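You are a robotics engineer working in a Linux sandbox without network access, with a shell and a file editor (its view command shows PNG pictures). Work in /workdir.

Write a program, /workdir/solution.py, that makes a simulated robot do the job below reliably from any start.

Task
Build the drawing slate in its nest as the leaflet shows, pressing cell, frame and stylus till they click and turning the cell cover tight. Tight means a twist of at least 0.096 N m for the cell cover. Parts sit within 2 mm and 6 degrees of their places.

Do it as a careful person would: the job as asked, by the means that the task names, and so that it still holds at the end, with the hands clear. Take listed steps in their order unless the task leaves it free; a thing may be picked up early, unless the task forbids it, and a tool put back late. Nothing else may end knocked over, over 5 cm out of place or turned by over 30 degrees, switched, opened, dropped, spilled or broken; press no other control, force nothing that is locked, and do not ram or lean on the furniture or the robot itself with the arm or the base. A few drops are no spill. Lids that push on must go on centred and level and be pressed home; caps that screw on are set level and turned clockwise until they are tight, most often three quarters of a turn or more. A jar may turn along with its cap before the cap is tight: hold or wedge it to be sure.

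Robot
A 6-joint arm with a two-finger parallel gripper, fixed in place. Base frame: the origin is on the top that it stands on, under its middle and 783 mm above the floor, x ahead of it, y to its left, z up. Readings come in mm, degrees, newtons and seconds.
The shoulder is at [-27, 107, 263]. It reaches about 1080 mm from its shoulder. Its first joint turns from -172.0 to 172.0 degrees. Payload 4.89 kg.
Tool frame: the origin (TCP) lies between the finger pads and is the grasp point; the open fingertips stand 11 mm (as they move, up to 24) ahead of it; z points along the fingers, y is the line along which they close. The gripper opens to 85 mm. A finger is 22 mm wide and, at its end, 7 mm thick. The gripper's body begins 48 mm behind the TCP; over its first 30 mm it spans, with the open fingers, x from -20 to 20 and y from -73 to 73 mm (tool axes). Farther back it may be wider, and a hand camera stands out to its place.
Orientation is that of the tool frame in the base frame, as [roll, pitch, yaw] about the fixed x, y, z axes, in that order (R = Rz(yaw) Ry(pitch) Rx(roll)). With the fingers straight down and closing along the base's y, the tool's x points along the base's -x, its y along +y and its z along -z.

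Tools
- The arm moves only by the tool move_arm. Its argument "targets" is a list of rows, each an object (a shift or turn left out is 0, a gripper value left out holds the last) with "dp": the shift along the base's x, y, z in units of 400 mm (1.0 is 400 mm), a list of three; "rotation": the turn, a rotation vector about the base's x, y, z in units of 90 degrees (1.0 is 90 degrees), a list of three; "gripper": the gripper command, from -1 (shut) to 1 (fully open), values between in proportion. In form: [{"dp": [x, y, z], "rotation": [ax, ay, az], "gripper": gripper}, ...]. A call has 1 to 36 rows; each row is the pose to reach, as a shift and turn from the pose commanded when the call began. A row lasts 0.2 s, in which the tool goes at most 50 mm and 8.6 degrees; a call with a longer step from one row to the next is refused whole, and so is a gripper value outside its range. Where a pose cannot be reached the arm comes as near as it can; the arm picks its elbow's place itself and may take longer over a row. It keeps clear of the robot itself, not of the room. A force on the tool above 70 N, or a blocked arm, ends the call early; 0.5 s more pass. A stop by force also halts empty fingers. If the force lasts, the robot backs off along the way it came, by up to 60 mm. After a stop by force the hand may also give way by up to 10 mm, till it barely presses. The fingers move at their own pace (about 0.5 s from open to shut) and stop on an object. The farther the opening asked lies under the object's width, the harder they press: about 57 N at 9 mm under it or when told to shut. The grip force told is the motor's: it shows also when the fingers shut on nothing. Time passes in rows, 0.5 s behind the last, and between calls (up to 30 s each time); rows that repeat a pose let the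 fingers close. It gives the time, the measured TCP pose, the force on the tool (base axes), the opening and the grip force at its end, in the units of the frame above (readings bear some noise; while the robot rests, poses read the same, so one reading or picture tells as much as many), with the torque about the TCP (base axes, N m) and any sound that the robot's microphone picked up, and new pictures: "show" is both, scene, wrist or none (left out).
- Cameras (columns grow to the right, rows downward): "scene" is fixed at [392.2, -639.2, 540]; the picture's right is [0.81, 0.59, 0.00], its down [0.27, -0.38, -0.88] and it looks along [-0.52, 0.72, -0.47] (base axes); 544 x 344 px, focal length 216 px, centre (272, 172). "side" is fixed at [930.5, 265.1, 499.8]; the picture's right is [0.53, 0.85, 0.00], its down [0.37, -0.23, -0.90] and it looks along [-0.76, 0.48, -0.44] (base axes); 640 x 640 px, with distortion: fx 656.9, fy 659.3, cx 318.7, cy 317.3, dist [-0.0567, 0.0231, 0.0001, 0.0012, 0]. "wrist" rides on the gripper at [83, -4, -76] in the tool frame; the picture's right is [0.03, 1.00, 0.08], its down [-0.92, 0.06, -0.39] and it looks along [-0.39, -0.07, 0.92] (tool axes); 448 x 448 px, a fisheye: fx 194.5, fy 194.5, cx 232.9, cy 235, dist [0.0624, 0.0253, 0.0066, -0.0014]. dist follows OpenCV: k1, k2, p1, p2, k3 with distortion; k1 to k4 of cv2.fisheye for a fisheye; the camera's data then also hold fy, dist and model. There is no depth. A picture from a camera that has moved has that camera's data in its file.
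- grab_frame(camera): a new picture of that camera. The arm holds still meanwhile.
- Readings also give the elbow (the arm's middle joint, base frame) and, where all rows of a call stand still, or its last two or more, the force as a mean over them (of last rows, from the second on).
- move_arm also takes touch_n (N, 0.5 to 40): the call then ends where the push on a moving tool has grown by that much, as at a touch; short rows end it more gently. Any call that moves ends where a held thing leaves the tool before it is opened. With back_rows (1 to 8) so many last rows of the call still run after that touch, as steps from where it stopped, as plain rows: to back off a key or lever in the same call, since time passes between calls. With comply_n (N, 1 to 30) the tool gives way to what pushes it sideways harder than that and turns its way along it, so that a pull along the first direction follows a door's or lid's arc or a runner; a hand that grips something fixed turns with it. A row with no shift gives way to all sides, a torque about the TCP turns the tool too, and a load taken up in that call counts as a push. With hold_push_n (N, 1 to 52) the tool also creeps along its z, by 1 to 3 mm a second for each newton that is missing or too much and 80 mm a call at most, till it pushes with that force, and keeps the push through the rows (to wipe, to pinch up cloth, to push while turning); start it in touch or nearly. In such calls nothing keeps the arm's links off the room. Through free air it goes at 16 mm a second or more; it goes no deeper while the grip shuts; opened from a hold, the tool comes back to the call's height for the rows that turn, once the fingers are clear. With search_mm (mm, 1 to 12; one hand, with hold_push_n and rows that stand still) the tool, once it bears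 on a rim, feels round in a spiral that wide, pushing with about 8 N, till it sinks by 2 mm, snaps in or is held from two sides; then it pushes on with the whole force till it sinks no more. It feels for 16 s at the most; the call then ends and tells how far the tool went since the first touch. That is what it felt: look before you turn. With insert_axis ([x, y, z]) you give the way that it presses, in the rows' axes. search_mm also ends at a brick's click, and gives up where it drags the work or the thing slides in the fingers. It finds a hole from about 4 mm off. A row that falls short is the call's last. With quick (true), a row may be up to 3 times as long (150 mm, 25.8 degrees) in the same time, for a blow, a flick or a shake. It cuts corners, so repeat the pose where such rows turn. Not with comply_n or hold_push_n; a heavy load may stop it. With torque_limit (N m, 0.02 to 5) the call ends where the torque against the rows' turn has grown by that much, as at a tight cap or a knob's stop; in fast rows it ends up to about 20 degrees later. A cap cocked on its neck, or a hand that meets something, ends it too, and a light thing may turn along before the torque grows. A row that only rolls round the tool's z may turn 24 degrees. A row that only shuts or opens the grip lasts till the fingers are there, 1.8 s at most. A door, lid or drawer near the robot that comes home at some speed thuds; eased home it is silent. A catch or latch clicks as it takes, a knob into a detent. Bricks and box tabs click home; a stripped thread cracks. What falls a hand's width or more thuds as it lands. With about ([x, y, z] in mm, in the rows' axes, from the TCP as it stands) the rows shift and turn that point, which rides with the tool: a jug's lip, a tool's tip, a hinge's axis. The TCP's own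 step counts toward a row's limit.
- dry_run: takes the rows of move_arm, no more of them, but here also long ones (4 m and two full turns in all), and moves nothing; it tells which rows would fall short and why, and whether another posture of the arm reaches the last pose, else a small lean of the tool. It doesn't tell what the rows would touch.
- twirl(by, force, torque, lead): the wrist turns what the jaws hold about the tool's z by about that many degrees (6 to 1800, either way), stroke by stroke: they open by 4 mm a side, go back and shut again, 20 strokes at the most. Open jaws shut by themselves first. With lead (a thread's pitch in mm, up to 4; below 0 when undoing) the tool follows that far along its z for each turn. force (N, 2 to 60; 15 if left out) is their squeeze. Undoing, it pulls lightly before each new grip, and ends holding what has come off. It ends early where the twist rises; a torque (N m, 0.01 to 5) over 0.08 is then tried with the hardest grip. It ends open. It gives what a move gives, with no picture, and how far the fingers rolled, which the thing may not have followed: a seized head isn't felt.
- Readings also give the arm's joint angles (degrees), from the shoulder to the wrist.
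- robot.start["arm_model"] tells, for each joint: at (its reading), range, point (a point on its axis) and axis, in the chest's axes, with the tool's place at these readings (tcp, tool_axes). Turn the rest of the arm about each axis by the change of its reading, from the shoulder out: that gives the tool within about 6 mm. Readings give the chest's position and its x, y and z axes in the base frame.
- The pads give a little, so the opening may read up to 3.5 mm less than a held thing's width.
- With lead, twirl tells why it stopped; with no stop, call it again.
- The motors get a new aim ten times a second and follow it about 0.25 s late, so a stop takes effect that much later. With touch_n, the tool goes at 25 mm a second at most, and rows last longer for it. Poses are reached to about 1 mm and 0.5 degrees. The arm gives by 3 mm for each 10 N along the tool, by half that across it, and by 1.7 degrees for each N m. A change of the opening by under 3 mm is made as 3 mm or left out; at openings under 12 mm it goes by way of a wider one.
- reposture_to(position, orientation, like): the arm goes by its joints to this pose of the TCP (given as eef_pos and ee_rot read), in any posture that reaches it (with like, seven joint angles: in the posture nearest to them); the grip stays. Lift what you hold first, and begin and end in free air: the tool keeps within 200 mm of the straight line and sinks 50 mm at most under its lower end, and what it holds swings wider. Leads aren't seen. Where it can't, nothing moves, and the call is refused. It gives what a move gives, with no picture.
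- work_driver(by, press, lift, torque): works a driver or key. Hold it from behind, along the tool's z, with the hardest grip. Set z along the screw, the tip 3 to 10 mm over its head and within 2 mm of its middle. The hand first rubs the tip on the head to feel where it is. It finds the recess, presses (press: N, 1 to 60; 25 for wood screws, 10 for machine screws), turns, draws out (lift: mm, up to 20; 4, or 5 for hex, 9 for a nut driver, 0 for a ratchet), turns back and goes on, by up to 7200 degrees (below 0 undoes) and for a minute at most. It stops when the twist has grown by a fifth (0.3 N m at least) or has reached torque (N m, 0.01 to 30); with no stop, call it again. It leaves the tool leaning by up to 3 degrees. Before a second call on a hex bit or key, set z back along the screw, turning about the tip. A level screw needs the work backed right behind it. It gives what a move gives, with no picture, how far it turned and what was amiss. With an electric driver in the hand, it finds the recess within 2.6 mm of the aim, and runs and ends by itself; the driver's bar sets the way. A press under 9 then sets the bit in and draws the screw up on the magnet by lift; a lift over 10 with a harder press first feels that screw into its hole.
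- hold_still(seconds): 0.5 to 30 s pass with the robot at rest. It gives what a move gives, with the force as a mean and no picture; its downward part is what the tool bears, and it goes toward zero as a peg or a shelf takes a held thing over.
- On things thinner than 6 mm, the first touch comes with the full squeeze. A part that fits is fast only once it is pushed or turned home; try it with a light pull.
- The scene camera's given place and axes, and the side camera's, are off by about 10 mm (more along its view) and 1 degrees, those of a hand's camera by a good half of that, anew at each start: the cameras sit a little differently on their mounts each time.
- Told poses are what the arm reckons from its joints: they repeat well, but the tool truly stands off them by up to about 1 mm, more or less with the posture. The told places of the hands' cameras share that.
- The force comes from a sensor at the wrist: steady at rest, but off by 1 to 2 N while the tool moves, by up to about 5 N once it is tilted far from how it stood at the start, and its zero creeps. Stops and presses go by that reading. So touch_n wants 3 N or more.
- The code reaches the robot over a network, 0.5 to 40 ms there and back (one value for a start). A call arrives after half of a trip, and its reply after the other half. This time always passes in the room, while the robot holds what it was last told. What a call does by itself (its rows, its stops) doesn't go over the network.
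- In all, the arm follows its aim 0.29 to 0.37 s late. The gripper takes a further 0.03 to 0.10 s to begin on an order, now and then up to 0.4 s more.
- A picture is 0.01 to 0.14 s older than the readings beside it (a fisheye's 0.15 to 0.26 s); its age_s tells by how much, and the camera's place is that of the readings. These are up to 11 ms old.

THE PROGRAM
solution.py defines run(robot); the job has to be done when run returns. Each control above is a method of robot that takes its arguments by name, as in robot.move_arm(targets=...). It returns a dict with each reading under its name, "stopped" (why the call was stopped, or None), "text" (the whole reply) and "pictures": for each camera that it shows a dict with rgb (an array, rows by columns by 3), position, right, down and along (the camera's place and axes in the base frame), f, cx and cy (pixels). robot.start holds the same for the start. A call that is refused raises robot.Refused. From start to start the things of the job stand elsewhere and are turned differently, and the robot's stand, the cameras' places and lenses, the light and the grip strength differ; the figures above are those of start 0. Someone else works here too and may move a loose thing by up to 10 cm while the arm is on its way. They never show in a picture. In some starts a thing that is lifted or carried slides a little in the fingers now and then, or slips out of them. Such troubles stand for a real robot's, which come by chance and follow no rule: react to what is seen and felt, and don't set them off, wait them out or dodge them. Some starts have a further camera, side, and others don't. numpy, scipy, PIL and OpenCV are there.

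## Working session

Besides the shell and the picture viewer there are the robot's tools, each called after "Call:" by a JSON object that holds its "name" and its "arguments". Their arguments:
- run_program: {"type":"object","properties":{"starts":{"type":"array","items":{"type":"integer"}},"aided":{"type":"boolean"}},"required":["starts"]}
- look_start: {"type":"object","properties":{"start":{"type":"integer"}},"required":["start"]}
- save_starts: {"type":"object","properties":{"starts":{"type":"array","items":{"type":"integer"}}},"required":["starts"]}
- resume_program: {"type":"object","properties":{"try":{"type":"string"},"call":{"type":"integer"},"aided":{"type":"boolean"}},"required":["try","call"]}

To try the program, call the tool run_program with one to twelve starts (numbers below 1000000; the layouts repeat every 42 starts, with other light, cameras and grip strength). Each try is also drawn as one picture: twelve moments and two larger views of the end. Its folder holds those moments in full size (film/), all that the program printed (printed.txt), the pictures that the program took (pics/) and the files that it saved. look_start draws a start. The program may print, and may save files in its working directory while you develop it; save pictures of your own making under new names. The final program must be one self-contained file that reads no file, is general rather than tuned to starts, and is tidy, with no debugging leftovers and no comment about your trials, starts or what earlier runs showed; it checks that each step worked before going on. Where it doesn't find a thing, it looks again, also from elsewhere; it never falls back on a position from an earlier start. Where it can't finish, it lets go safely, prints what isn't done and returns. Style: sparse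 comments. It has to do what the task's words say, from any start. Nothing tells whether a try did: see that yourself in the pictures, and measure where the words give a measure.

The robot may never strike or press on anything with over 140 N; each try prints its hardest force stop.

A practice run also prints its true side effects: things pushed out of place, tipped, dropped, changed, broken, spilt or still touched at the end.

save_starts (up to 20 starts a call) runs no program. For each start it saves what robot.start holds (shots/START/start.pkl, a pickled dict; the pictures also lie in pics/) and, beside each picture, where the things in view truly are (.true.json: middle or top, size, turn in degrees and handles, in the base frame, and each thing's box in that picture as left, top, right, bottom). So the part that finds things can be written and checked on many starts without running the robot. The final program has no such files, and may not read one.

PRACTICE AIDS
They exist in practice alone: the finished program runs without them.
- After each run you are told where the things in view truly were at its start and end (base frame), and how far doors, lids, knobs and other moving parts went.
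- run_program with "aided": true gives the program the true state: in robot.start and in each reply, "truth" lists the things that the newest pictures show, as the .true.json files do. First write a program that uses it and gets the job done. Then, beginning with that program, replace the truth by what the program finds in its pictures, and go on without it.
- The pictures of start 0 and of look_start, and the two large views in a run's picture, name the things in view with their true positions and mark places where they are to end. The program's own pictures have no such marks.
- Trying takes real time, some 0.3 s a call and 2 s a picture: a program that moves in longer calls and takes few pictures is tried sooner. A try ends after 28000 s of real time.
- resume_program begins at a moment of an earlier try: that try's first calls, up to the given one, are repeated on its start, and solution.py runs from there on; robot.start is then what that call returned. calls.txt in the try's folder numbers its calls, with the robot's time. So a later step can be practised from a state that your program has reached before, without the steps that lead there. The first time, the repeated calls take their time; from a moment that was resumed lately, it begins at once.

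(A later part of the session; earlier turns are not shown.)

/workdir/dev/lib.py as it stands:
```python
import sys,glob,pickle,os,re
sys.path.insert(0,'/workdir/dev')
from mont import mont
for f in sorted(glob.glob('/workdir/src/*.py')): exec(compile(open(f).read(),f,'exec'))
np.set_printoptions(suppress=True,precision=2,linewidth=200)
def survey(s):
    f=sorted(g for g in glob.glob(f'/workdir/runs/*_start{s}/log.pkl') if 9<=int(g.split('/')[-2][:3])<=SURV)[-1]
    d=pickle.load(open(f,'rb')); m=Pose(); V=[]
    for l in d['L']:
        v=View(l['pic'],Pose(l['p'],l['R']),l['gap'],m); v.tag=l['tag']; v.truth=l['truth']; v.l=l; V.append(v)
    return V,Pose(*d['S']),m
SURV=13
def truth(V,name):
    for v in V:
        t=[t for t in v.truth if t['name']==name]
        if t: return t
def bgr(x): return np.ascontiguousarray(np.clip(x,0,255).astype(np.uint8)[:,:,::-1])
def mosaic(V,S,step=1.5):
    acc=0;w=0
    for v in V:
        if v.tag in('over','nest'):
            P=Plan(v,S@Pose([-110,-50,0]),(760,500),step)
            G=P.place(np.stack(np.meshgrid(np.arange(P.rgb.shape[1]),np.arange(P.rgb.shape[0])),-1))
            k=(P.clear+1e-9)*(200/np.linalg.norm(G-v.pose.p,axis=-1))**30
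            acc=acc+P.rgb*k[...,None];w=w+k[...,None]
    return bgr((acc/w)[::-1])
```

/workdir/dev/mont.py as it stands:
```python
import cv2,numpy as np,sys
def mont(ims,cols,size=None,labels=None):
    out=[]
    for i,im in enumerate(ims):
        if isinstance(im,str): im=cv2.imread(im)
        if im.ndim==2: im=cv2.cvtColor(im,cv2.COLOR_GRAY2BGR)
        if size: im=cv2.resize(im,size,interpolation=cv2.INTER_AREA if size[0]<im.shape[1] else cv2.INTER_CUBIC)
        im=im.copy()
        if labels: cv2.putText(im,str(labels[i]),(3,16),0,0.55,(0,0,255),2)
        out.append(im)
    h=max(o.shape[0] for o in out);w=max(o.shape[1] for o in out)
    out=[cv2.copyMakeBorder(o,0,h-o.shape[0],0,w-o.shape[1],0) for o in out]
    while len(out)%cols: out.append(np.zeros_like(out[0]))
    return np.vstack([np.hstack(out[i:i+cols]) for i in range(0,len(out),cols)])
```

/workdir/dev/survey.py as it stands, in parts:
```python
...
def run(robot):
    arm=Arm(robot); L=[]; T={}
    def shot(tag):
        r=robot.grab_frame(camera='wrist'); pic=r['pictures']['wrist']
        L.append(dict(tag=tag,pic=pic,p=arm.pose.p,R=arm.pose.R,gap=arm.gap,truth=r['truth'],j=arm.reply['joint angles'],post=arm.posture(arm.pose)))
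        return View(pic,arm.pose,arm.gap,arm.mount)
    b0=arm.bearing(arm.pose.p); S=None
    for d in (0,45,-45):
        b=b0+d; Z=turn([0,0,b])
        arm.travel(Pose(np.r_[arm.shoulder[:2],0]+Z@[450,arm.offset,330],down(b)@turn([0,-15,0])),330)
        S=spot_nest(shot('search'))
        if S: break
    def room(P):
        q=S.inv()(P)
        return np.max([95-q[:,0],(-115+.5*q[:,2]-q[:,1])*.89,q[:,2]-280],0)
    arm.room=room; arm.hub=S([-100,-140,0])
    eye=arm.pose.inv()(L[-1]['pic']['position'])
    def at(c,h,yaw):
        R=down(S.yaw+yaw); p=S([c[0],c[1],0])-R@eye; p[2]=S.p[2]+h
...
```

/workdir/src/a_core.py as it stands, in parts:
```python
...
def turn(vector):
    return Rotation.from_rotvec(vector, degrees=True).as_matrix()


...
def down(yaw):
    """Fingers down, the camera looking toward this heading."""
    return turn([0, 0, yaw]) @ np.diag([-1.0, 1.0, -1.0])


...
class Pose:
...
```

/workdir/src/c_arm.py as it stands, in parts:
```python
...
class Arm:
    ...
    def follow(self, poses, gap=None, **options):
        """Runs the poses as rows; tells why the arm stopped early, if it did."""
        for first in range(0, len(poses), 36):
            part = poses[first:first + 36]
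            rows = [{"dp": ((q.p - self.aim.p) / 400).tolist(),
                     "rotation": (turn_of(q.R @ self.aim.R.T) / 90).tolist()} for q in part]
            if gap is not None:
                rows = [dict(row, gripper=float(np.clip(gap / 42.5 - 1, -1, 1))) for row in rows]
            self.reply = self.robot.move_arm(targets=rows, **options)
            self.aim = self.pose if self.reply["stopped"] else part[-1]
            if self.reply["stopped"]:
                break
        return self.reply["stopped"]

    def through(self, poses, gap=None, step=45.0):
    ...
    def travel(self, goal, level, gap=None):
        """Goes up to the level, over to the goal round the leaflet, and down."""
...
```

```bash
cd /workdir
python3 -c "
import sys;sys.path.insert(0,'dev')
from lib import *
f=sorted(glob.glob('runs/010_start11/pics/*wrist.png'))
cv2.imwrite('v/m.png',mont(f[1:],3))
"
```

```text
(no output)
```

View /workdir/v/m.png

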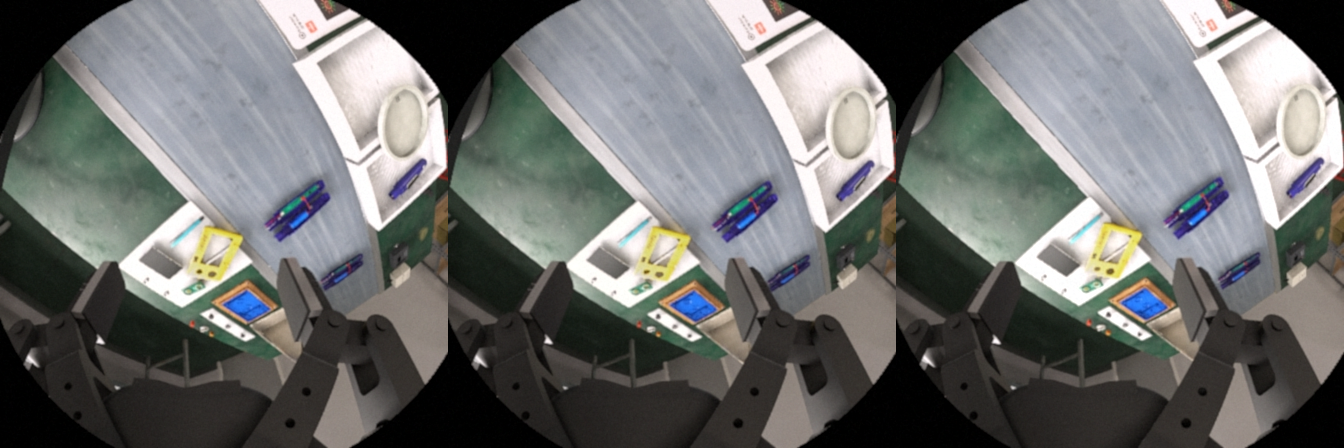

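```bash
cd /workdir; cat runs/010_start11/calls.txt; ls runs/010_start11/pics; for f in runs/010_start11/pics/*wrist.json; do head -c 200 $f; echo; done; head -4 runs/010_start10/calls.txt; python3 -c "
import sys;sys.path.insert(0,'dev')
from lib import *
for s in (10,1,5):
    V,S,m=survey(s);print([(v.tag,v.l['p'],v.l['j']) for v in V[:3]])
"
```

```text
1 2.5 s move_arm
2 2.5 s grab_frame
3 3.7 s move_arm
4 3.7 s grab_frame
5 4.9 s move_arm
6 4.9 s grab_frame
000_scene.json
000_scene.png
000_side.json
000_side.png
000_wrist.json
000_wrist.png
002_wrist.json
002_wrist.png
004_wrist.json
004_wrist.png
006_wrist.json
006_wrist.png
{"position": [-199.0, 427.2, 345.9], "right": [-0.0017, 0.9974, 0.0717], "down": [0.8826, -0.0322, 0.4689], "along": [0.47, 0.0641, -0.8803], "f": 207.8, "cx": 231.6, "cy": 227.8, "fy": 207.8, "dist":
{"position": [-182.9, 370.4, 402.2], "right": [-0.6627, 0.7303, 0.1658], "down": [0.6877, 0.5057, 0.5209], "along": [0.2966, 0.4593, -0.8373], "f": 207.8, "cx": 231.6, "cy": 227.8, "fy": 207.8, "dist"
{"position": [-182.9, 369.0, 402.2], "right": [-0.6685, 0.725, 0.1662], "down": [0.6838, 0.5111, 0.5208], "along": [0.2926, 0.4618, -0.8374], "f": 207.8, "cx": 231.6, "cy": 227.8, "fy": 207.8, "dist":
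{"position": [-170.3, 369.2, 402.9], "right": [-0.6682, 0.7251, 0.1665], "down": [0.684, 0.5108, 0.5208], "along": [0.2925, 0.4619, -0.8373], "f": 207.8, "cx": 231.6, "cy": 227.8, "fy": 207.8, "dist":
1 2.3 s move_arm
2 2.3 s grab_frame
3 5.9 s move_arm
4 5.9 s grab_frame
[('search', array([529. , -20.4, 329.9]), [-19.1, -10.0, 0.0, 121.6, 126.6, 89.9, -0.2]), ('nest', array([880.9, 118.4, 121.3]), [-1.0, 55.7, 0.0, 55.1, 111.0, 90.2, -9.2]), ('cal', array([845.9,  68.4,  56.8]), [-4.8, 54.6, 0.0, 67.9, 122.7, 90.2, 77.6])]
[('search', array([-179.3,  437.9,  329.9]), [103.1, -4.7, 0.0, 116.0, 123.9, 90.2, 16.8]), ('nest', array([171. , 797.3, 121.5]), [72.4, 52.2, 0.0, 61.8, 113.9, 89.8, -3.8]), ('cal', array([214.6, 749. ,  57.1]), [68.2, 51.7, 0.0, 73.8, 125.5, 89.8, 81.3])]
[('search', array([209.6, 444.7, 329.9]), [54.9, -10.0, 0.0, 121.5, 126.4, 90.0, 0.2]), ('nest', array([ 56.4, 772.1, 121.9]), [80.3, 47.7, 0.0, 70.4, 118.2, 90.1, -4.2]), ('cal', array([111. , 728.8,  56.8]), [75.4, 47.9, 0.0, 81.5, 129.4, 90.1, 81.3])]
```

```bash
cd /workdir; python3 - <<'E'
s=open('src/c_arm.py').read()
s=s.replace('''            self.aim = self.pose if self.reply["stopped"] else part[-1]
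            if self.reply["stopped"]:
                break
        return self.reply["stopped"]
''','''            short = [line for line in self.reply["text"].splitlines() if "short" in line]
            stopped = self.reply["stopped"] or " ".join(short)
            self.aim = self.pose if stopped else part[-1]
            if stopped:
                return stopped
        return ""
''')
open('src/c_arm.py','w').write(s)
s=open('dev/survey.py').read()
s=s.replace("""        arm.travel(Pose(np.r_[arm.shoulder[:2],0]+Z@[450,arm.offset,330],down(b)@turn([0,-15,0])),330)
""","""        for rad in (450,560):
            try: arm.travel(Pose(np.r_[arm.shoulder[:2],0]+Z@[rad,arm.offset,330],down(b)@turn([0,-15,0])),330)
            except Trouble as e: print(arm.reply['text'][-400:])
""")
open('dev/survey.py','w').write(s)
E
cat src/a_core.py src/c_arm.py dev/survey.py > solution.py
```

```text
(no output)
```

Call:
{"name": "run_program", "arguments": {"starts": [11,28,29], "aided": true}}

```text
start 11: the program ran to its end; ended at 106 s after 57 calls; force stops 0; side effects: none; picture: runs/012_start11/film.png
truly, at the start (base frame, mm): round magnet middle [286.0, 958.0, 11.0], turned -91.0 degrees; round magnet middle [243.0, 769.0, 11.0], turned -115.0 degrees; slate circuit board middle [162.0, 641.0, 13.0], turned -110.0 degrees; erase key middle [339.0, 850.0, 3.0], turned 112.0 degrees; lock slider middle [316.0, 747.0, 5.0], turned 13.0 degrees; screen panel middle [134.0, 522.0, 13.0], turned 84.0 degrees; coin cell middle [261.0, 860.0, 10.0], turned -106.0 degrees; slate frame middle [42.0, 613.0, 13.0], turned 20.0 degrees; cell cover middle [326.0, 806.0, 3.0], turned -33.0 degrees; stylus middle [27.0, 519.0, 15.0], turned 174.0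 degrees; front shell middle [-176.0, 670.0, 6.0], turned 81.0 degrees; slate parts board middle [110.0, 577.0, 6.0], turned 80.0 degrees; battery middle [-161.0, 712.0, 6.0], turned -97.0 degrees; toy handle number two middle [-173.0, 714.0, 3.0], turned -97.0 degrees
truly, at the end (base frame, mm): round magnet middle [286.0, 958.0, 11.0], turned -91.0 degrees; round magnet middle [243.0, 769.0, 11.0], turned -115.0 degrees; slate circuit board middle [162.0, 641.0, 13.0], turned -110.0 degrees; erase key middle [339.0, 850.0, 3.0], turned 112.0 degrees; lock slider middle [316.0, 747.0, 5.0], turned 13.0 degrees; screen panel middle [134.0, 522.0, 13.0], turned 84.0 degrees; coin cell middle [261.0, 860.0, 10.0], turned -106.0 degrees; slate frame middle [42.0, 613.0, 13.0], turned 20.0 degrees; cell cover middle [326.0, 806.0, 3.0], turned -33.0 degrees; stylus middle [27.0, 519.0, 15.0], turned 174.0 degrees; slate parts board middle [110.0, 577.0, 6.0], turned 80.0 degrees; battery middle [-161.0, 712.0, 6.0], turned -97.0 degrees; front shell middle [-176.0, 670.0, 6.0], turned 81.0 degrees; toy handle number two middle [-173.0, 714.0, 3.0], turned -97.0 degrees; slate back middle [141.0, 836.0, 11.0], turned 79.0 degrees; battery lead middle [-199.0, 697.0, 13.0]
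: 85.1
grasp_force: 0.0
joint angles: [96.3, -7.4, 0.0, 116.0, 115.0, 89.9, 54.5]
elbow: [59.0, -54.9, 683.8]
out of reach, approached as far as the arm can: row 9 (row 9: the arm would meet the robot's body; short by 1.0 mm and 7.0 degrees)
joints allow a turn about the tool's z of: [120.0, -230.0]
chest position: [-0.0, -0.1, 263.0]
chest axes: [[1.0, 0.0, 0.0], [0.0, 1.0, 0.0], [0.0, 0.0, 1.0]]
no view round magnet pre

start 28: the program crashed; ended at 18 s after 9 calls; force stops 0; side effects: none; picture: runs/012_start28/film.png
truly, at the start (base frame, mm): round magnet middle [752.0, 112.0, 7.0], turned -139.0 degrees; round magnet middle [819.0, 181.0, 7.0], turned 40.0 degrees; slate circuit board middle [593.0, 67.0, 8.0], turned 31.0 degrees; erase key middle [931.0, 197.0, -2.0], turned 11.0 degrees; lock slider middle [920.0, 288.0, 6.0], turned 65.0 degrees; screen panel middle [489.0, 7.0, 7.0], turned 32.0 degrees; coin cell middle [891.0, 247.0, 6.0], turned -115.0 degrees; slate frame middle [515.0, 205.0, 6.0], turned -144.0 degrees; cell cover middle [866.0, 156.0, -2.0], turned 171.0 degrees; stylus middle [634.0, -16.0, 1.0], turned 160.0 degrees; slate parts board middle [513.0, 63.0, 0.0], turned 29.0 degrees
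truly, at the end (base frame, mm): round magnet middle [752.0, 112.0, 7.0], turned -139.0 degrees; round magnet middle [819.0, 181.0, 7.0], turned 40.0 degrees; slate circuit board middle [593.0, 67.0, 8.0], turned 31.0 degrees; erase key middle [931.0, 197.0, -2.0], turned 11.0 degrees; lock slider middle [920.0, 288.0, 6.0], turned 65.0 degrees; screen panel middle [489.0, 7.0, 7.0], turned 32.0 degrees; coin cell middle [891.0, 247.0, 6.0], turned -115.0 degrees; slate frame middle [515.0, 205.0, 6.0], turned -144.0 degrees; cell cover middle [866.0, 156.0, -2.0], turned 171.0 degrees; stylus middle [634.0, -16.0, 1.0], turned 160.0 degrees
Traceback (most recent call last):
  File "solution.py", line 331, in run
    arm.room=room; arm.hub=S([-100,-140,0])
                           ~^^^^^^^^^^^^^^^
TypeError: 'NoneType' object is not callable

start 29: the program ran to its end; ended at 115 s after 59 calls; force stops 0; side effects: none; picture: runs/012_start29/film.png
truly, at the start (base frame, mm): round magnet middle [752.0, -38.0, 5.0], turned 10.0 degrees; round magnet middle [850.0, -29.0, 5.0], turned -3.0 degrees; slate circuit board middle [620.0, 39.0, 8.0], turned 166.0 degrees; erase key middle [1010.0, -68.0, -3.0], turned 153.0 degrees; lock slider middle [890.0, 14.0, 0.0], turned 130.0 degrees; screen panel middle [503.0, 34.0, 7.0], turned 36.0 degrees; coin cell middle [952.0, -31.0, 4.0], turned 165.0 degrees; slate frame middle [549.0, 163.0, 11.0], turned 13.0 degrees; cell cover middle [855.0, -85.0, -2.0], turned 156.0 degrees; stylus middle [659.0, 32.0, 1.0], turned 79.0 degrees; slate parts board middle [544.0, 72.0, 0.0], turned 5.0 degrees; small parts board middle [875.0, -31.0, -3.0], turned 2.0 degrees; slate back middle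 [816.0, 110.0, 6.0], turned 2.0 degrees
truly, at the end (base frame, mm): round magnet middle [752.0, -38.0, 5.0], turned 10.0 degrees; round magnet middle [850.0, -29.0, 5.0], turned -3.0 degrees; slate circuit board middle [620.0, 39.0, 8.0], turned 166.0 degrees; erase key middle [1010.0, -68.0, -3.0], turned 153.0 degrees; lock slider middle [890.0, 14.0, 0.0], turned 130.0 degrees; screen panel middle [503.0, 34.0, 7.0], turned 36.0 degrees; coin cell middle [952.0, -31.0, 4.0], turned 165.0 degrees; slate frame middle [549.0, 163.0, 11.0], turned 13.0 degrees; cell cover middle [855.0, -85.0, -2.0], turned 156.0 degrees; stylus middle [659.0, 32.0, 1.0], turned 79.0 degrees; slate parts board middle [544.0, 72.0, 0.0], turned 5.0 degrees; front shell middle [584.0, 383.0, 1.0], turned 4.0 degrees; battery middle [629.0, 378.0, 1.0], turned -174.0 degrees; toy handle number two middle [628.0, 390.0, -3.0], turned -174.0 degrees; battery lead middle [606.0, 412.0, 8.0]; slate back middle [816.0, 110.0, 6.0], turned 2.0 degrees
```

```bash
cd /workdir && ls . src dev runs && cat src/a_core.py
```

```text
.:
dev
pics
runs
shots
solution.py
src
start0
v

dev:
ba0.py
base0.py
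cam0.py
leaf.py
leaf2.py
lib.py
mont.py
survey.py
x0.npy

runs:
002_start1
005_start0
006_start0
007_start0
008_start0
009_start0
009_start17
009_start20
009_start24
010_start1
010_start10
010_start11
010_start12
010_start2
010_start3
010_start4
010_start5
010_start6
010_start7
010_start8
010_start9
011_start13
011_start14
011_start15
011_start16
011_start18
011_start19
011_start21
011_start22
011_start23
011_start25
011_start26
011_start27
012_start11
012_start28
012_start29

src:
a_core.py
c_arm.py
"""Builds the pocket drawing slate in its nest, guided by the hand camera and by touch."""
import itertools

import cv2
import numpy as np
from scipy.spatial.transform import Rotation

UP = np.array([0.0, 0.0, 1.0])


class Trouble(Exception):
    """A step did not work out."""


# ---------------------------------------------------------------- geometry

def turn(vector):
    return Rotation.from_rotvec(vector, degrees=True).as_matrix()


def turn_of(matrix):
    return Rotation.from_matrix(matrix).as_rotvec(degrees=True)


def unit(v):
    return v / (np.linalg.norm(v, axis=-1, keepdims=True) + 1e-12)


def wrap(angle, period=360.0):
    return (angle + period / 2) % period - period / 2


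def heading(v):
    return np.degrees(np.arctan2(v[1], v[0]))


def swing(a, b):
    """Rotation vector of the shortest turn from direction a to direction b."""
    axis = np.cross(a, b)
    return unit(axis) * np.degrees(np.arctan2(np.linalg.norm(axis), np.dot(a, b)))


def down(yaw):
    """Fingers down, the camera looking toward this heading."""
    return turn([0, 0, yaw]) @ np.diag([-1.0, 1.0, -1.0])


def corners(xs, ys, zs):
    return np.array(list(itertools.product(xs, ys, zs)), float)


def tip_length(gap):
    """How far the fingertips stand ahead of the TCP at this opening."""
    return np.sqrt(57.15 ** 2 - (gap / 2 - 5.5) ** 2) - 32.7


class Pose:
    def __init__(self, p=(0, 0, 0), R=np.eye(3)):
        self.p, self.R = np.array(p, float), np.array(R, float)

    def __matmul__(self, other):
        return Pose(self(other.p), self.R @ other.R)

    def __call__(self, points):
        return np.asarray(points, float) @ self.R.T + self.p

    def inv(self):
        return Pose(-self.R.T @ self.p, self.R.T)

    def shifted(self, by):
        return Pose(self.p + by, self.R)

    @property
    def yaw(self):
        return heading(self.R[:, 0])

    @property
    def tilt(self):
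        return np.degrees(np.arccos(np.clip(self.R[2, 2], -1, 1)))


def tool_pose(reply):
    return Pose(reply["eef_pos"], Rotation.from_euler("xyz", reply["ee_rot"], degrees=True).as_matrix())


# ---------------------------------------------------------------- hand camera

class View:
    """A picture of the hand's fisheye; `mount` is the shared correction of its told pose."""

    def __init__(self, picture, tool, gap, mount):
        u, _, v = np.linalg.svd(np.array([picture["right"], picture["down"], picture["along"]], float).T)
        self.told = Pose(picture["position"], u @ v)
        self.tool, self.gap, self.mount = tool, gap, mount
        self.rgb = np.asarray(picture["rgb"], np.float32)
        self.focal = np.array([picture["f"], picture.get("fy", picture["f"])])
        self.centre = np.array([picture["cx"], picture["cy"]])
        self.angles = np.linspace(0, 1.6, 400)
        self.radii = self.angles * np.polyval(np.r_[np.asarray(picture["dist"])[::-1], 1], self.angles ** 2)
        self.clear = self._clear_mask()

    @property
    def pose(self):
        return self.told @ self.mount

    def project(self, points, pose=None):
        q = (pose or self.pose).inv()(points)
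        r = np.hypot(q[..., 0], q[..., 1]) + 1e-9
        radius = np.interp(np.arctan2(r, q[..., 2]), self.angles, self.radii)
        return q[..., :2] * (radius / r)[..., None] * self.focal + self.centre

    def rays(self, pixels):
        x = (np.asarray(pixels, float) - self.centre) / self.focal
        angle = np.interp(np.linalg.norm(x, axis=-1), self.radii, self.angles)[..., None]
        return np.concatenate([unit(x) * np.sin(angle), np.cos(angle)], -1) @ self.pose.R.T

    def on_level(self, pixels, z):
        rays, eye = self.rays(pixels), self.pose.p
        return eye + rays * (z - eye[2]) / np.minimum(rays[..., 2:], -0.05)

    def sample(self, pixels, image=None):
        pixels = np.asarray(pixels, np.float32)
        grid = pixels.reshape(-1, pixels.shape[-2], 2)
        out = cv2.remap(self.rgb if image is None else image, grid, None, cv2.INTER_LINEAR)
        return out.reshape(pixels.shape[:-1] + out.shape[2:])

    def sees(self, pixels):
        return self.sample(pixels, self.clear) > 0.99

    def _clear_mask(self):
        """One where neither the hand nor the lens's rim is in the picture."""
        lit = (cv2.blur(self.rgb.max(2), (5, 5)) > 16).astype(np.uint8)
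        mask = np.zeros(lit.shape, np.uint8)
        cv2.fillConvexPoly(mask, cv2.convexHull(cv2.findNonZero(lit)), 1)
        mask = cv2.erode(mask, np.ones((13, 13), np.uint8), borderValue=0)
        tip, half = tip_length(self.gap), self.gap / 2
        boxes = [((-40, 17), (y, y + 20), (-70, tip - 36)) for y in range(-80, 80, 20)]
        for side in (-1, 1):
            boxes.append(((-12, 12), (side * (half - 1), side * (half + 8.5)), (tip - 40, tip + 1)))
            boxes.append(((-12, 12), (side * half, side * (half + 16)), (tip - 40, tip - 6)))
        for box in boxes:
            outline = self.project(self.tool(corners(*box)))
            cv2.fillConvexPoly(mask, cv2.convexHull(np.int32(np.round(outline))), 0)
        return mask.astype(np.float32)


class Plan:
    """A view redrawn from straight above on the x-y plane of a pose."""

    def __init__(self, view, pose, size, step):
        self.pose, self.step = pose, step
        self.corner = -np.broadcast_to(np.asarray(size, float), 2) / 2
        columns, rows = np.int32(-2 * self.corner / step) + 1
        pixels = view.project(self.place(np.stack(np.meshgrid(np.arange(columns), np.arange(rows)), -1)))
        self.rgb, self.clear = view.sample(pixels), view.sees(pixels)

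    def place(self, cells):
        xy = np.asarray(cells, float) * self.step + self.corner
        return self.pose(np.concatenate([xy, np.zeros_like(xy[..., :1])], -1))

    def cells(self, points):
        return (self.pose.inv()(points)[..., :2] - self.corner) / self.step


def tinted(rgb, hue, spread, saturation, value=40):
    hsv = cv2.cvtColor(np.float32(rgb), cv2.COLOR_RGB2HSV)
    return (abs(wrap(hsv[..., 0] - hue)) < spread) & (hsv[..., 1] > saturation) & (hsv[..., 2] > value)


def disc(radius):
    return cv2.getStructuringElement(cv2.MORPH_ELLIPSE, (2 * int(radius) + 1,) * 2)


class Blob:
    """A connected patch of a plan, with its tightest rectangle in base coordinates."""

    def __init__(self, plan, mask):
        self.mask = mask
        box = plan.place(cv2.boxPoints(cv2.minAreaRect(cv2.findNonZero(np.uint8(mask)))))
        short, long = sorted((box[1] - box[0], box[2] - box[1]), key=np.linalg.norm)
        self.p, self.yaw = box.mean(0), heading(long)
        self.length, self.width = np.linalg.norm(long) + plan.step, np.linalg.norm(short) + plan.step
        self.area = mask.sum() * plan.step ** 2


def blobs(plan, mask, least, most):
    count, labels, stats, _ = cv2.connectedComponentsWithStats(np.uint8(mask & plan.clear))
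    return [Blob(plan, labels == i) for i in range(1, count) if least < stats[i, 4] * plan.step ** 2 < most]


def spot_nest(view):
    """Rough pose of the slate's back: a blue oblong with an orange border."""
    plan = Plan(view, Pose([*view.pose.p[:2], 10]), 1400, 2.5)
    blue = cv2.morphologyEx(np.uint8(tinted(plan.rgb, 218, 28, 0.42)), cv2.MORPH_CLOSE, disc(2)) > 0
    orange = tinted(plan.rgb, 32, 24, 0.25)
    best, most = None, 0.5
    for blob in blobs(plan, blue, 6000, 20000):
        body = np.uint8(blob.mask)
        border = orange[cv2.dilate(body, disc(6)) > cv2.dilate(body, disc(2))].mean()
        if border > most and 120 < blob.length < 180 and 70 < blob.width < 120:
            yaw = heading(blob.p) + wrap(blob.yaw - heading(blob.p), 180)
            best, most = Pose(blob.p - 8 * UP, turn([0, 0, yaw])), border
    return best
```

```bash
cd /workdir && cat src/c_arm.py && cat dev/survey.py && cat dev/lib.py
```

```text
# ---------------------------------------------------------------- arm

class Arm:
    """Moves the tool, keeping track of the commanded pose that the rows refer to."""

    BALLS = np.array([[0, 0, 5, 28], [0, 35, -50, 30], [0, -35, -50, 30], [0, 0, -90, 40], [0, 0, -130, 40],
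                      [0, 0, -170, 40], [0, 0, -210, 45], [0, 0, -255, 50], [-38, 0, -95, 30], [85, 0, -90, 27]], float)

    def __init__(self, robot):
        self.robot, self.reply = robot, robot.start
        self.aim = self.pose
        self.mount = Pose()
        self.room = lambda points: np.full(len(points), np.inf)
        self.hub = None
        model = robot.start["arm_model"]
        point, axis = np.array(model["point"], float), np.array(model["axis"], float)
        self.shoulder = point[0] + robot.start["chest position"]
        self.offset = (point[6] - point[0]) @ axis[1]
        self.span = sum(np.linalg.norm(np.cross(point[b] - point[a], axis[1])) for a, b in ((1, 3), (3, 4)))
        self.wrist = abs((point[6] - point[4]) @ axis[5])
        self.hand = abs((model["tcp"] - point[5]) @ axis[6])

    @property
    def pose(self):
        return tool_pose(self.reply)

    @property
    def gap(self):
        return self.reply["finger_gap"]

    def bearing(self, p):
        """Angle of the first joint that brings the wrist over p."""
        v = np.asarray(p) - self.shoulder
        return heading(v) - np.degrees(np.arcsin(min(1.0, self.offset / np.hypot(*v[:2]))))

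    def posture(self, pose):
        """Spare reach (mm) and the last joint's angle at a pose."""
        along = pose.R[:, 2]
        centre = pose.p - self.hand * along
        out, side, _ = turn([0, 0, self.bearing(centre)]).T
        link = unit(np.cross(along, side))
        arm = centre - self.wrist * link - self.shoulder
        roll = np.degrees(np.arctan2(np.cross(pose.R[:, 0], link) @ along, -pose.R[:, 0] @ link))
        stretch = np.hypot(arm @ out, arm[2])
        return min(self.span - stretch, stretch - 190), roll

    def clearance(self, pose):
        return np.min(self.room(pose(self.BALLS[:, :3])) - self.BALLS[:, 3])

    def allows(self, pose):
        spare, roll = self.posture(pose)
        return spare > 8 and abs(roll) < 165 and self.clearance(pose) > 0

    def line(self, a, b, step=45.0, spin=8.0):
        """Poses from a to b, rolling the way that the last joint's range permits."""
        def split(pose):
            lean = swing(-UP, pose.R[:, 2])
            roll = wrap(heading(-turn(-lean) @ pose.R[:, 0]) - self.bearing(pose.p))
            return np.r_[pose.p, lean, roll + self.bearing(pose.p)]
        a, b = split(a), split(b)
        count = max(1, int(np.ceil(max(np.linalg.norm((b - a)[:3]) / step, np.linalg.norm((b - a)[3:]) * 1.1 / spin))))
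        return [Pose(x[:3], turn(x[3:6]) @ down(x[6])) for x in np.linspace(a, b, count + 1)[1:]]

    def follow(self, poses, gap=None, **options):
        """Runs the poses as rows; tells why the arm stopped early, if it did."""
        for first in range(0, len(poses), 36):
            part = poses[first:first + 36]
            rows = [{"dp": ((q.p - self.aim.p) / 400).tolist(),
                     "rotation": (turn_of(q.R @ self.aim.R.T) / 90).tolist()} for q in part]
            if gap is not None:
                rows = [dict(row, gripper=float(np.clip(gap / 42.5 - 1, -1, 1))) for row in rows]
            self.reply = self.robot.move_arm(targets=rows, **options)
            short = [line for line in self.reply["text"].splitlines() if "short" in line]
            stopped = self.reply["stopped"] or " ".join(short)
            self.aim = self.pose if stopped else part[-1]
            if stopped:
                return stopped
        return ""

    def through(self, poses, gap=None, step=45.0):
        """Moves through free air."""
        rows = [q for a, b in zip([self.aim] + poses, poses) for q in self.line(a, b, step)]
        stopped = self.follow(rows + rows[-1:] * 2, gap)
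        if np.linalg.norm(self.pose.p - self.aim.p) > 1.3 or np.linalg.norm(turn_of(self.pose.R @ self.aim.R.T)) > 1:
            self.aim = self.pose
        if stopped:
            raise Trouble(stopped)

    def travel(self, goal, level, gap=None):
        """Goes up to the level, over to the goal round the leaflet, and down."""
        start, end = (q.shifted(UP * max(0.0, level - q.p[2])) for q in (self.aim, goal))
        routes = [[start, end]]
        if self.hub is not None:
            hub = np.r_[self.hub[:2], max(start.p[2], end.p[2])]
            routes += [[start, Pose(start.p, end.R), end], [start, Pose(end.p, start.R), end],
                       [start, Pose(hub, start.R), Pose(hub, end.R), end]]

        def margin(route):
            rows = [q for a, b in zip(route, route[1:]) for q in self.line(a, b, 25, 15)]
            return min(0.0, *(min(self.clearance(q), self.posture(q)[0] - 4) for q in rows))
        self.through(max(routes, key=margin) + [goal], gap)

    def look(self):
        picture = self.robot.grab_frame(camera="wrist")["pictures"]["wrist"]
        return View(picture, self.pose, self.gap, self.mount)


import pickle
def run(robot):
    arm=Arm(robot); L=[]; T={}
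    def shot(tag):
        r=robot.grab_frame(camera='wrist'); pic=r['pictures']['wrist']
        L.append(dict(tag=tag,pic=pic,p=arm.pose.p,R=arm.pose.R,gap=arm.gap,truth=r['truth'],j=arm.reply['joint angles'],post=arm.posture(arm.pose)))
        return View(pic,arm.pose,arm.gap,arm.mount)
    b0=arm.bearing(arm.pose.p); S=None
    for d in (0,45,-45):
        b=b0+d; Z=turn([0,0,b])
        for rad in (450,560):
            try: arm.travel(Pose(np.r_[arm.shoulder[:2],0]+Z@[rad,arm.offset,330],down(b)@turn([0,-15,0])),330)
            except Trouble as e: print(arm.reply['text'][-400:])
        S=spot_nest(shot('search'))
        if S: break
    def room(P):
        q=S.inv()(P)
        return np.max([95-q[:,0],(-115+.5*q[:,2]-q[:,1])*.89,q[:,2]-280],0)
    arm.room=room; arm.hub=S([-100,-140,0])
    eye=arm.pose.inv()(L[-1]['pic']['position'])
    def at(c,h,yaw):
        R=down(S.yaw+yaw); p=S([c[0],c[1],0])-R@eye; p[2]=S.p[2]+h
        return Pose(p,R)
    arm.travel(at((-40,-10),120,0),120); S=spot_nest(shot('nest')) or S
    for c,h,yaw in (((0,20),55,-90),((-50,0),55,0),((0,-20),55,90)):
        arm.travel(at(c,h,yaw),70); shot('cal')
    for c,h,yaw in (((-340,30),140,0),((-340,-150),140,0),((-120,-140),130,0),((90,-190),130,-50)):
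        q=at(c,h,yaw)
        while not arm.allows(q): q=q.shifted(-S.R[:,0]*10)
        arm.travel(q,130); shot('over')
    def latest(name,near=None):
        for l in L[::-1]:
            for t in l['truth']:
                if t['name']==name and (near is None or np.linalg.norm(np.array(t['centre'])-near)>15): return np.array(t['centre'])
    m=None
    for name in ['round magnet','round magnet','coin cell','cell cover','erase key','lock slider','stylus','slate circuit board','screen panel','slate frame']:
        c=latest(name,m if name=='round magnet' else None); m=c
        if c is None: continue
        h={'slate frame':75,'screen panel':55}.get(name,48)
        for tag,off in (('top',eye[:2]*.9),('pre',eye[:2]*.15)):
            best=None
            for yaw in range(-150,151,30):
                for lean in (0,10,20,30):
                    b=arm.bearing(c); R=turn(turn([0,0,b])@[0,-lean,0])@down(b+yaw)
                    o=R@eye*np.linalg.norm(off)/np.linalg.norm(eye[:2])
                    q=Pose(np.r_[c[:2]-o[:2],c[2]+h],R)
                    cost=abs(yaw-(0 if tag=='top' else 60))+lean*12
                    if arm.allows(q) and (best is None or cost<best[0]): best=(cost,q)
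            if best is None: print('no view',name,tag); continue
            arm.travel(best[1],70,gap=85 if tag=='top' or name in('slate frame','screen panel') else 45); shot(name+':'+tag)
    pickle.dump(dict(L=L,S=(S.p,S.R),start=robot.start['truth']),open('log.pkl','wb'))
import sys,glob,pickle,os,re
sys.path.insert(0,'/workdir/dev')
from mont import mont
for f in sorted(glob.glob('/workdir/src/*.py')): exec(compile(open(f).read(),f,'exec'))
np.set_printoptions(suppress=True,precision=2,linewidth=200)
def survey(s):
    f=sorted(g for g in glob.glob(f'/workdir/runs/*_start{s}/log.pkl') if 9<=int(g.split('/')[-2][:3])<=SURV)[-1]
    d=pickle.load(open(f,'rb')); m=Pose(); V=[]
    for l in d['L']:
        v=View(l['pic'],Pose(l['p'],l['R']),l['gap'],m); v.tag=l['tag']; v.truth=l['truth']; v.l=l; V.append(v)
    return V,Pose(*d['S']),m
SURV=13
def truth(V,name):
    for v in V:
        t=[t for t in v.truth if t['name']==name]
        if t: return t
def bgr(x): return np.ascontiguousarray(np.clip(x,0,255).astype(np.uint8)[:,:,::-1])
def mosaic(V,S,step=1.5):
    acc=0;w=0
    for v in V:
        if v.tag in('over','nest'):
            P=Plan(v,S@Pose([-110,-50,0]),(760,500),step)
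            G=P.place(np.stack(np.meshgrid(np.arange(P.rgb.shape[1]),np.arange(P.rgb.shape[0])),-1))
            k=(P.clear+1e-9)*(200/np.linalg.norm(G-v.pose.p,axis=-1))**30
            acc=acc+P.rgb*k[...,None];w=w+k[...,None]
    return bgr((acc/w)[::-1])
```

```bash
cd /workdir && ls runs/012_start28 runs/012_start28/pics && cat dev/mont.py && python -c "
import sys; sys.path.insert(0,'dev')
import cv2,glob,numpy as np
fs=sorted(glob.glob('runs/012_start28/pics/*wrist*.png'))
print(fs)
ims=[cv2.imread(f) for f in fs]
cv2.imwrite('v/a.png',np.hstack(ims))
"; cat shots/28/pics/*wrist*.true.json | head -c 1500; ls shots/28 shots/28/pics
```

```text
runs/012_start28:
calls.txt
film
film.png
pics
printed.txt
solution.py

runs/012_start28/pics:
000_scene.json
000_scene.png
000_side.json
000_side.png
000_wrist.json
000_wrist.png
003_wrist.json
003_wrist.png
007_wrist.json
007_wrist.png
011_wrist.json
011_wrist.png
import cv2,numpy as np,sys
def mont(ims,cols,size=None,labels=None):
    out=[]
    for i,im in enumerate(ims):
        if isinstance(im,str): im=cv2.imread(im)
        if im.ndim==2: im=cv2.cvtColor(im,cv2.COLOR_GRAY2BGR)
        if size: im=cv2.resize(im,size,interpolation=cv2.INTER_AREA if size[0]<im.shape[1] else cv2.INTER_CUBIC)
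        im=im.copy()
        if labels: cv2.putText(im,str(labels[i]),(3,16),0,0.55,(0,0,255),2)
        out.append(im)
    h=max(o.shape[0] for o in out);w=max(o.shape[1] for o in out)
    out=[cv2.copyMakeBorder(o,0,h-o.shape[0],0,w-o.shape[1],0) for o in out]
    while len(out)%cols: out.append(np.zeros_like(out[0]))
    return np.vstack([np.hstack(out[i:i+cols]) for i in range(0,len(out),cols)])
['runs/012_start28/pics/000_wrist.png', 'runs/012_start28/pics/003_wrist.png', 'runs/012_start28/pics/007_wrist.png', 'runs/012_start28/pics/011_wrist.png']
{"time_s": 0.0, "things": [{"name": "round magnet", "centre": [752.0, 112.0, 7.0], "size": [18.0, 17.0, 5.0], "yaw": -139.0, "tilt": 0, "foot_top_z": [4.0, 9.0]}, {"name": "round magnet", "centre": [819.0, 181.0, 7.0], "size": [18.0, 17.0, 5.0], "yaw": 40.0, "tilt": 0, "foot_top_z": [4.0, 9.0]}, {"name": "slate circuit board", "centre": [593.0, 67.0, 8.0], "size": [30.0, 61.0, 5.0], "yaw": 31.0, "tilt": 0, "foot_top_z": [5.0, 10.0], "box": [280, 208, 309, 233]}, {"name": "erase key", "centre": [931.0, 197.0, -2.0], "size": [14.0, 13.0, 13.0], "yaw": 11.0, "tilt": 0, "foot_top_z": [-8.0, 4.0]}, {"name": "lock slider", "centre": [920.0, 288.0, 6.0], "size": [14.0, 7.0, 17.0], "yaw": 65.0, "tilt": 0, "foot_top_z": [-3.0, 14.0]}, {"name": "screen panel", "centre": [489.0, 7.0, 7.0], "size": [95.0, 57.0, 4.0], "yaw": 32.0, "tilt": 0, "foot_top_z": [5.0, 9.0], "box": [243, 141, 294, 201]}, {"name": "coin cell", "centre": [891.0, 247.0, 6.0], "size": [20.0, 19.0, 3.0], "yaw": -115.0, "tilt": 0, "foot_top_z": [4.0, 8.0]}, {"name": "slate frame", "centre": [515.0, 205.0, 6.0], "size": [148.0, 91.0, 13.0], "yaw": -144.0, "tilt": 6, "foot_top_z": [-9.0, 20.0], "box": [323, 141, 371, 218]}, {"name": "cell cover", "centre": [866.0, 156.0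, -2.0], "size": [28.0, 27.0, 13.0], "yaw": 171.0, "tilt": 0, "foot_top_z": [-8.0, 5.0]}, {"name": "stylus", "centre": [634.0, -16.0, 1.0], "size": [93.0, 8.0, 8.0], "yaw": 160.0, "tilt": 15, "foot_top_z": [-4.0, 6.0], "box": [247, 221, 265, 257]}, {"name"shots/28:
pics
start.pkl

shots/28/pics:
000_scene.json
000_scene.png
000_scene.true.json
000_side.json
000_side.png
000_side.true.json
000_wrist.json
000_wrist.png
000_wrist.true.json
```

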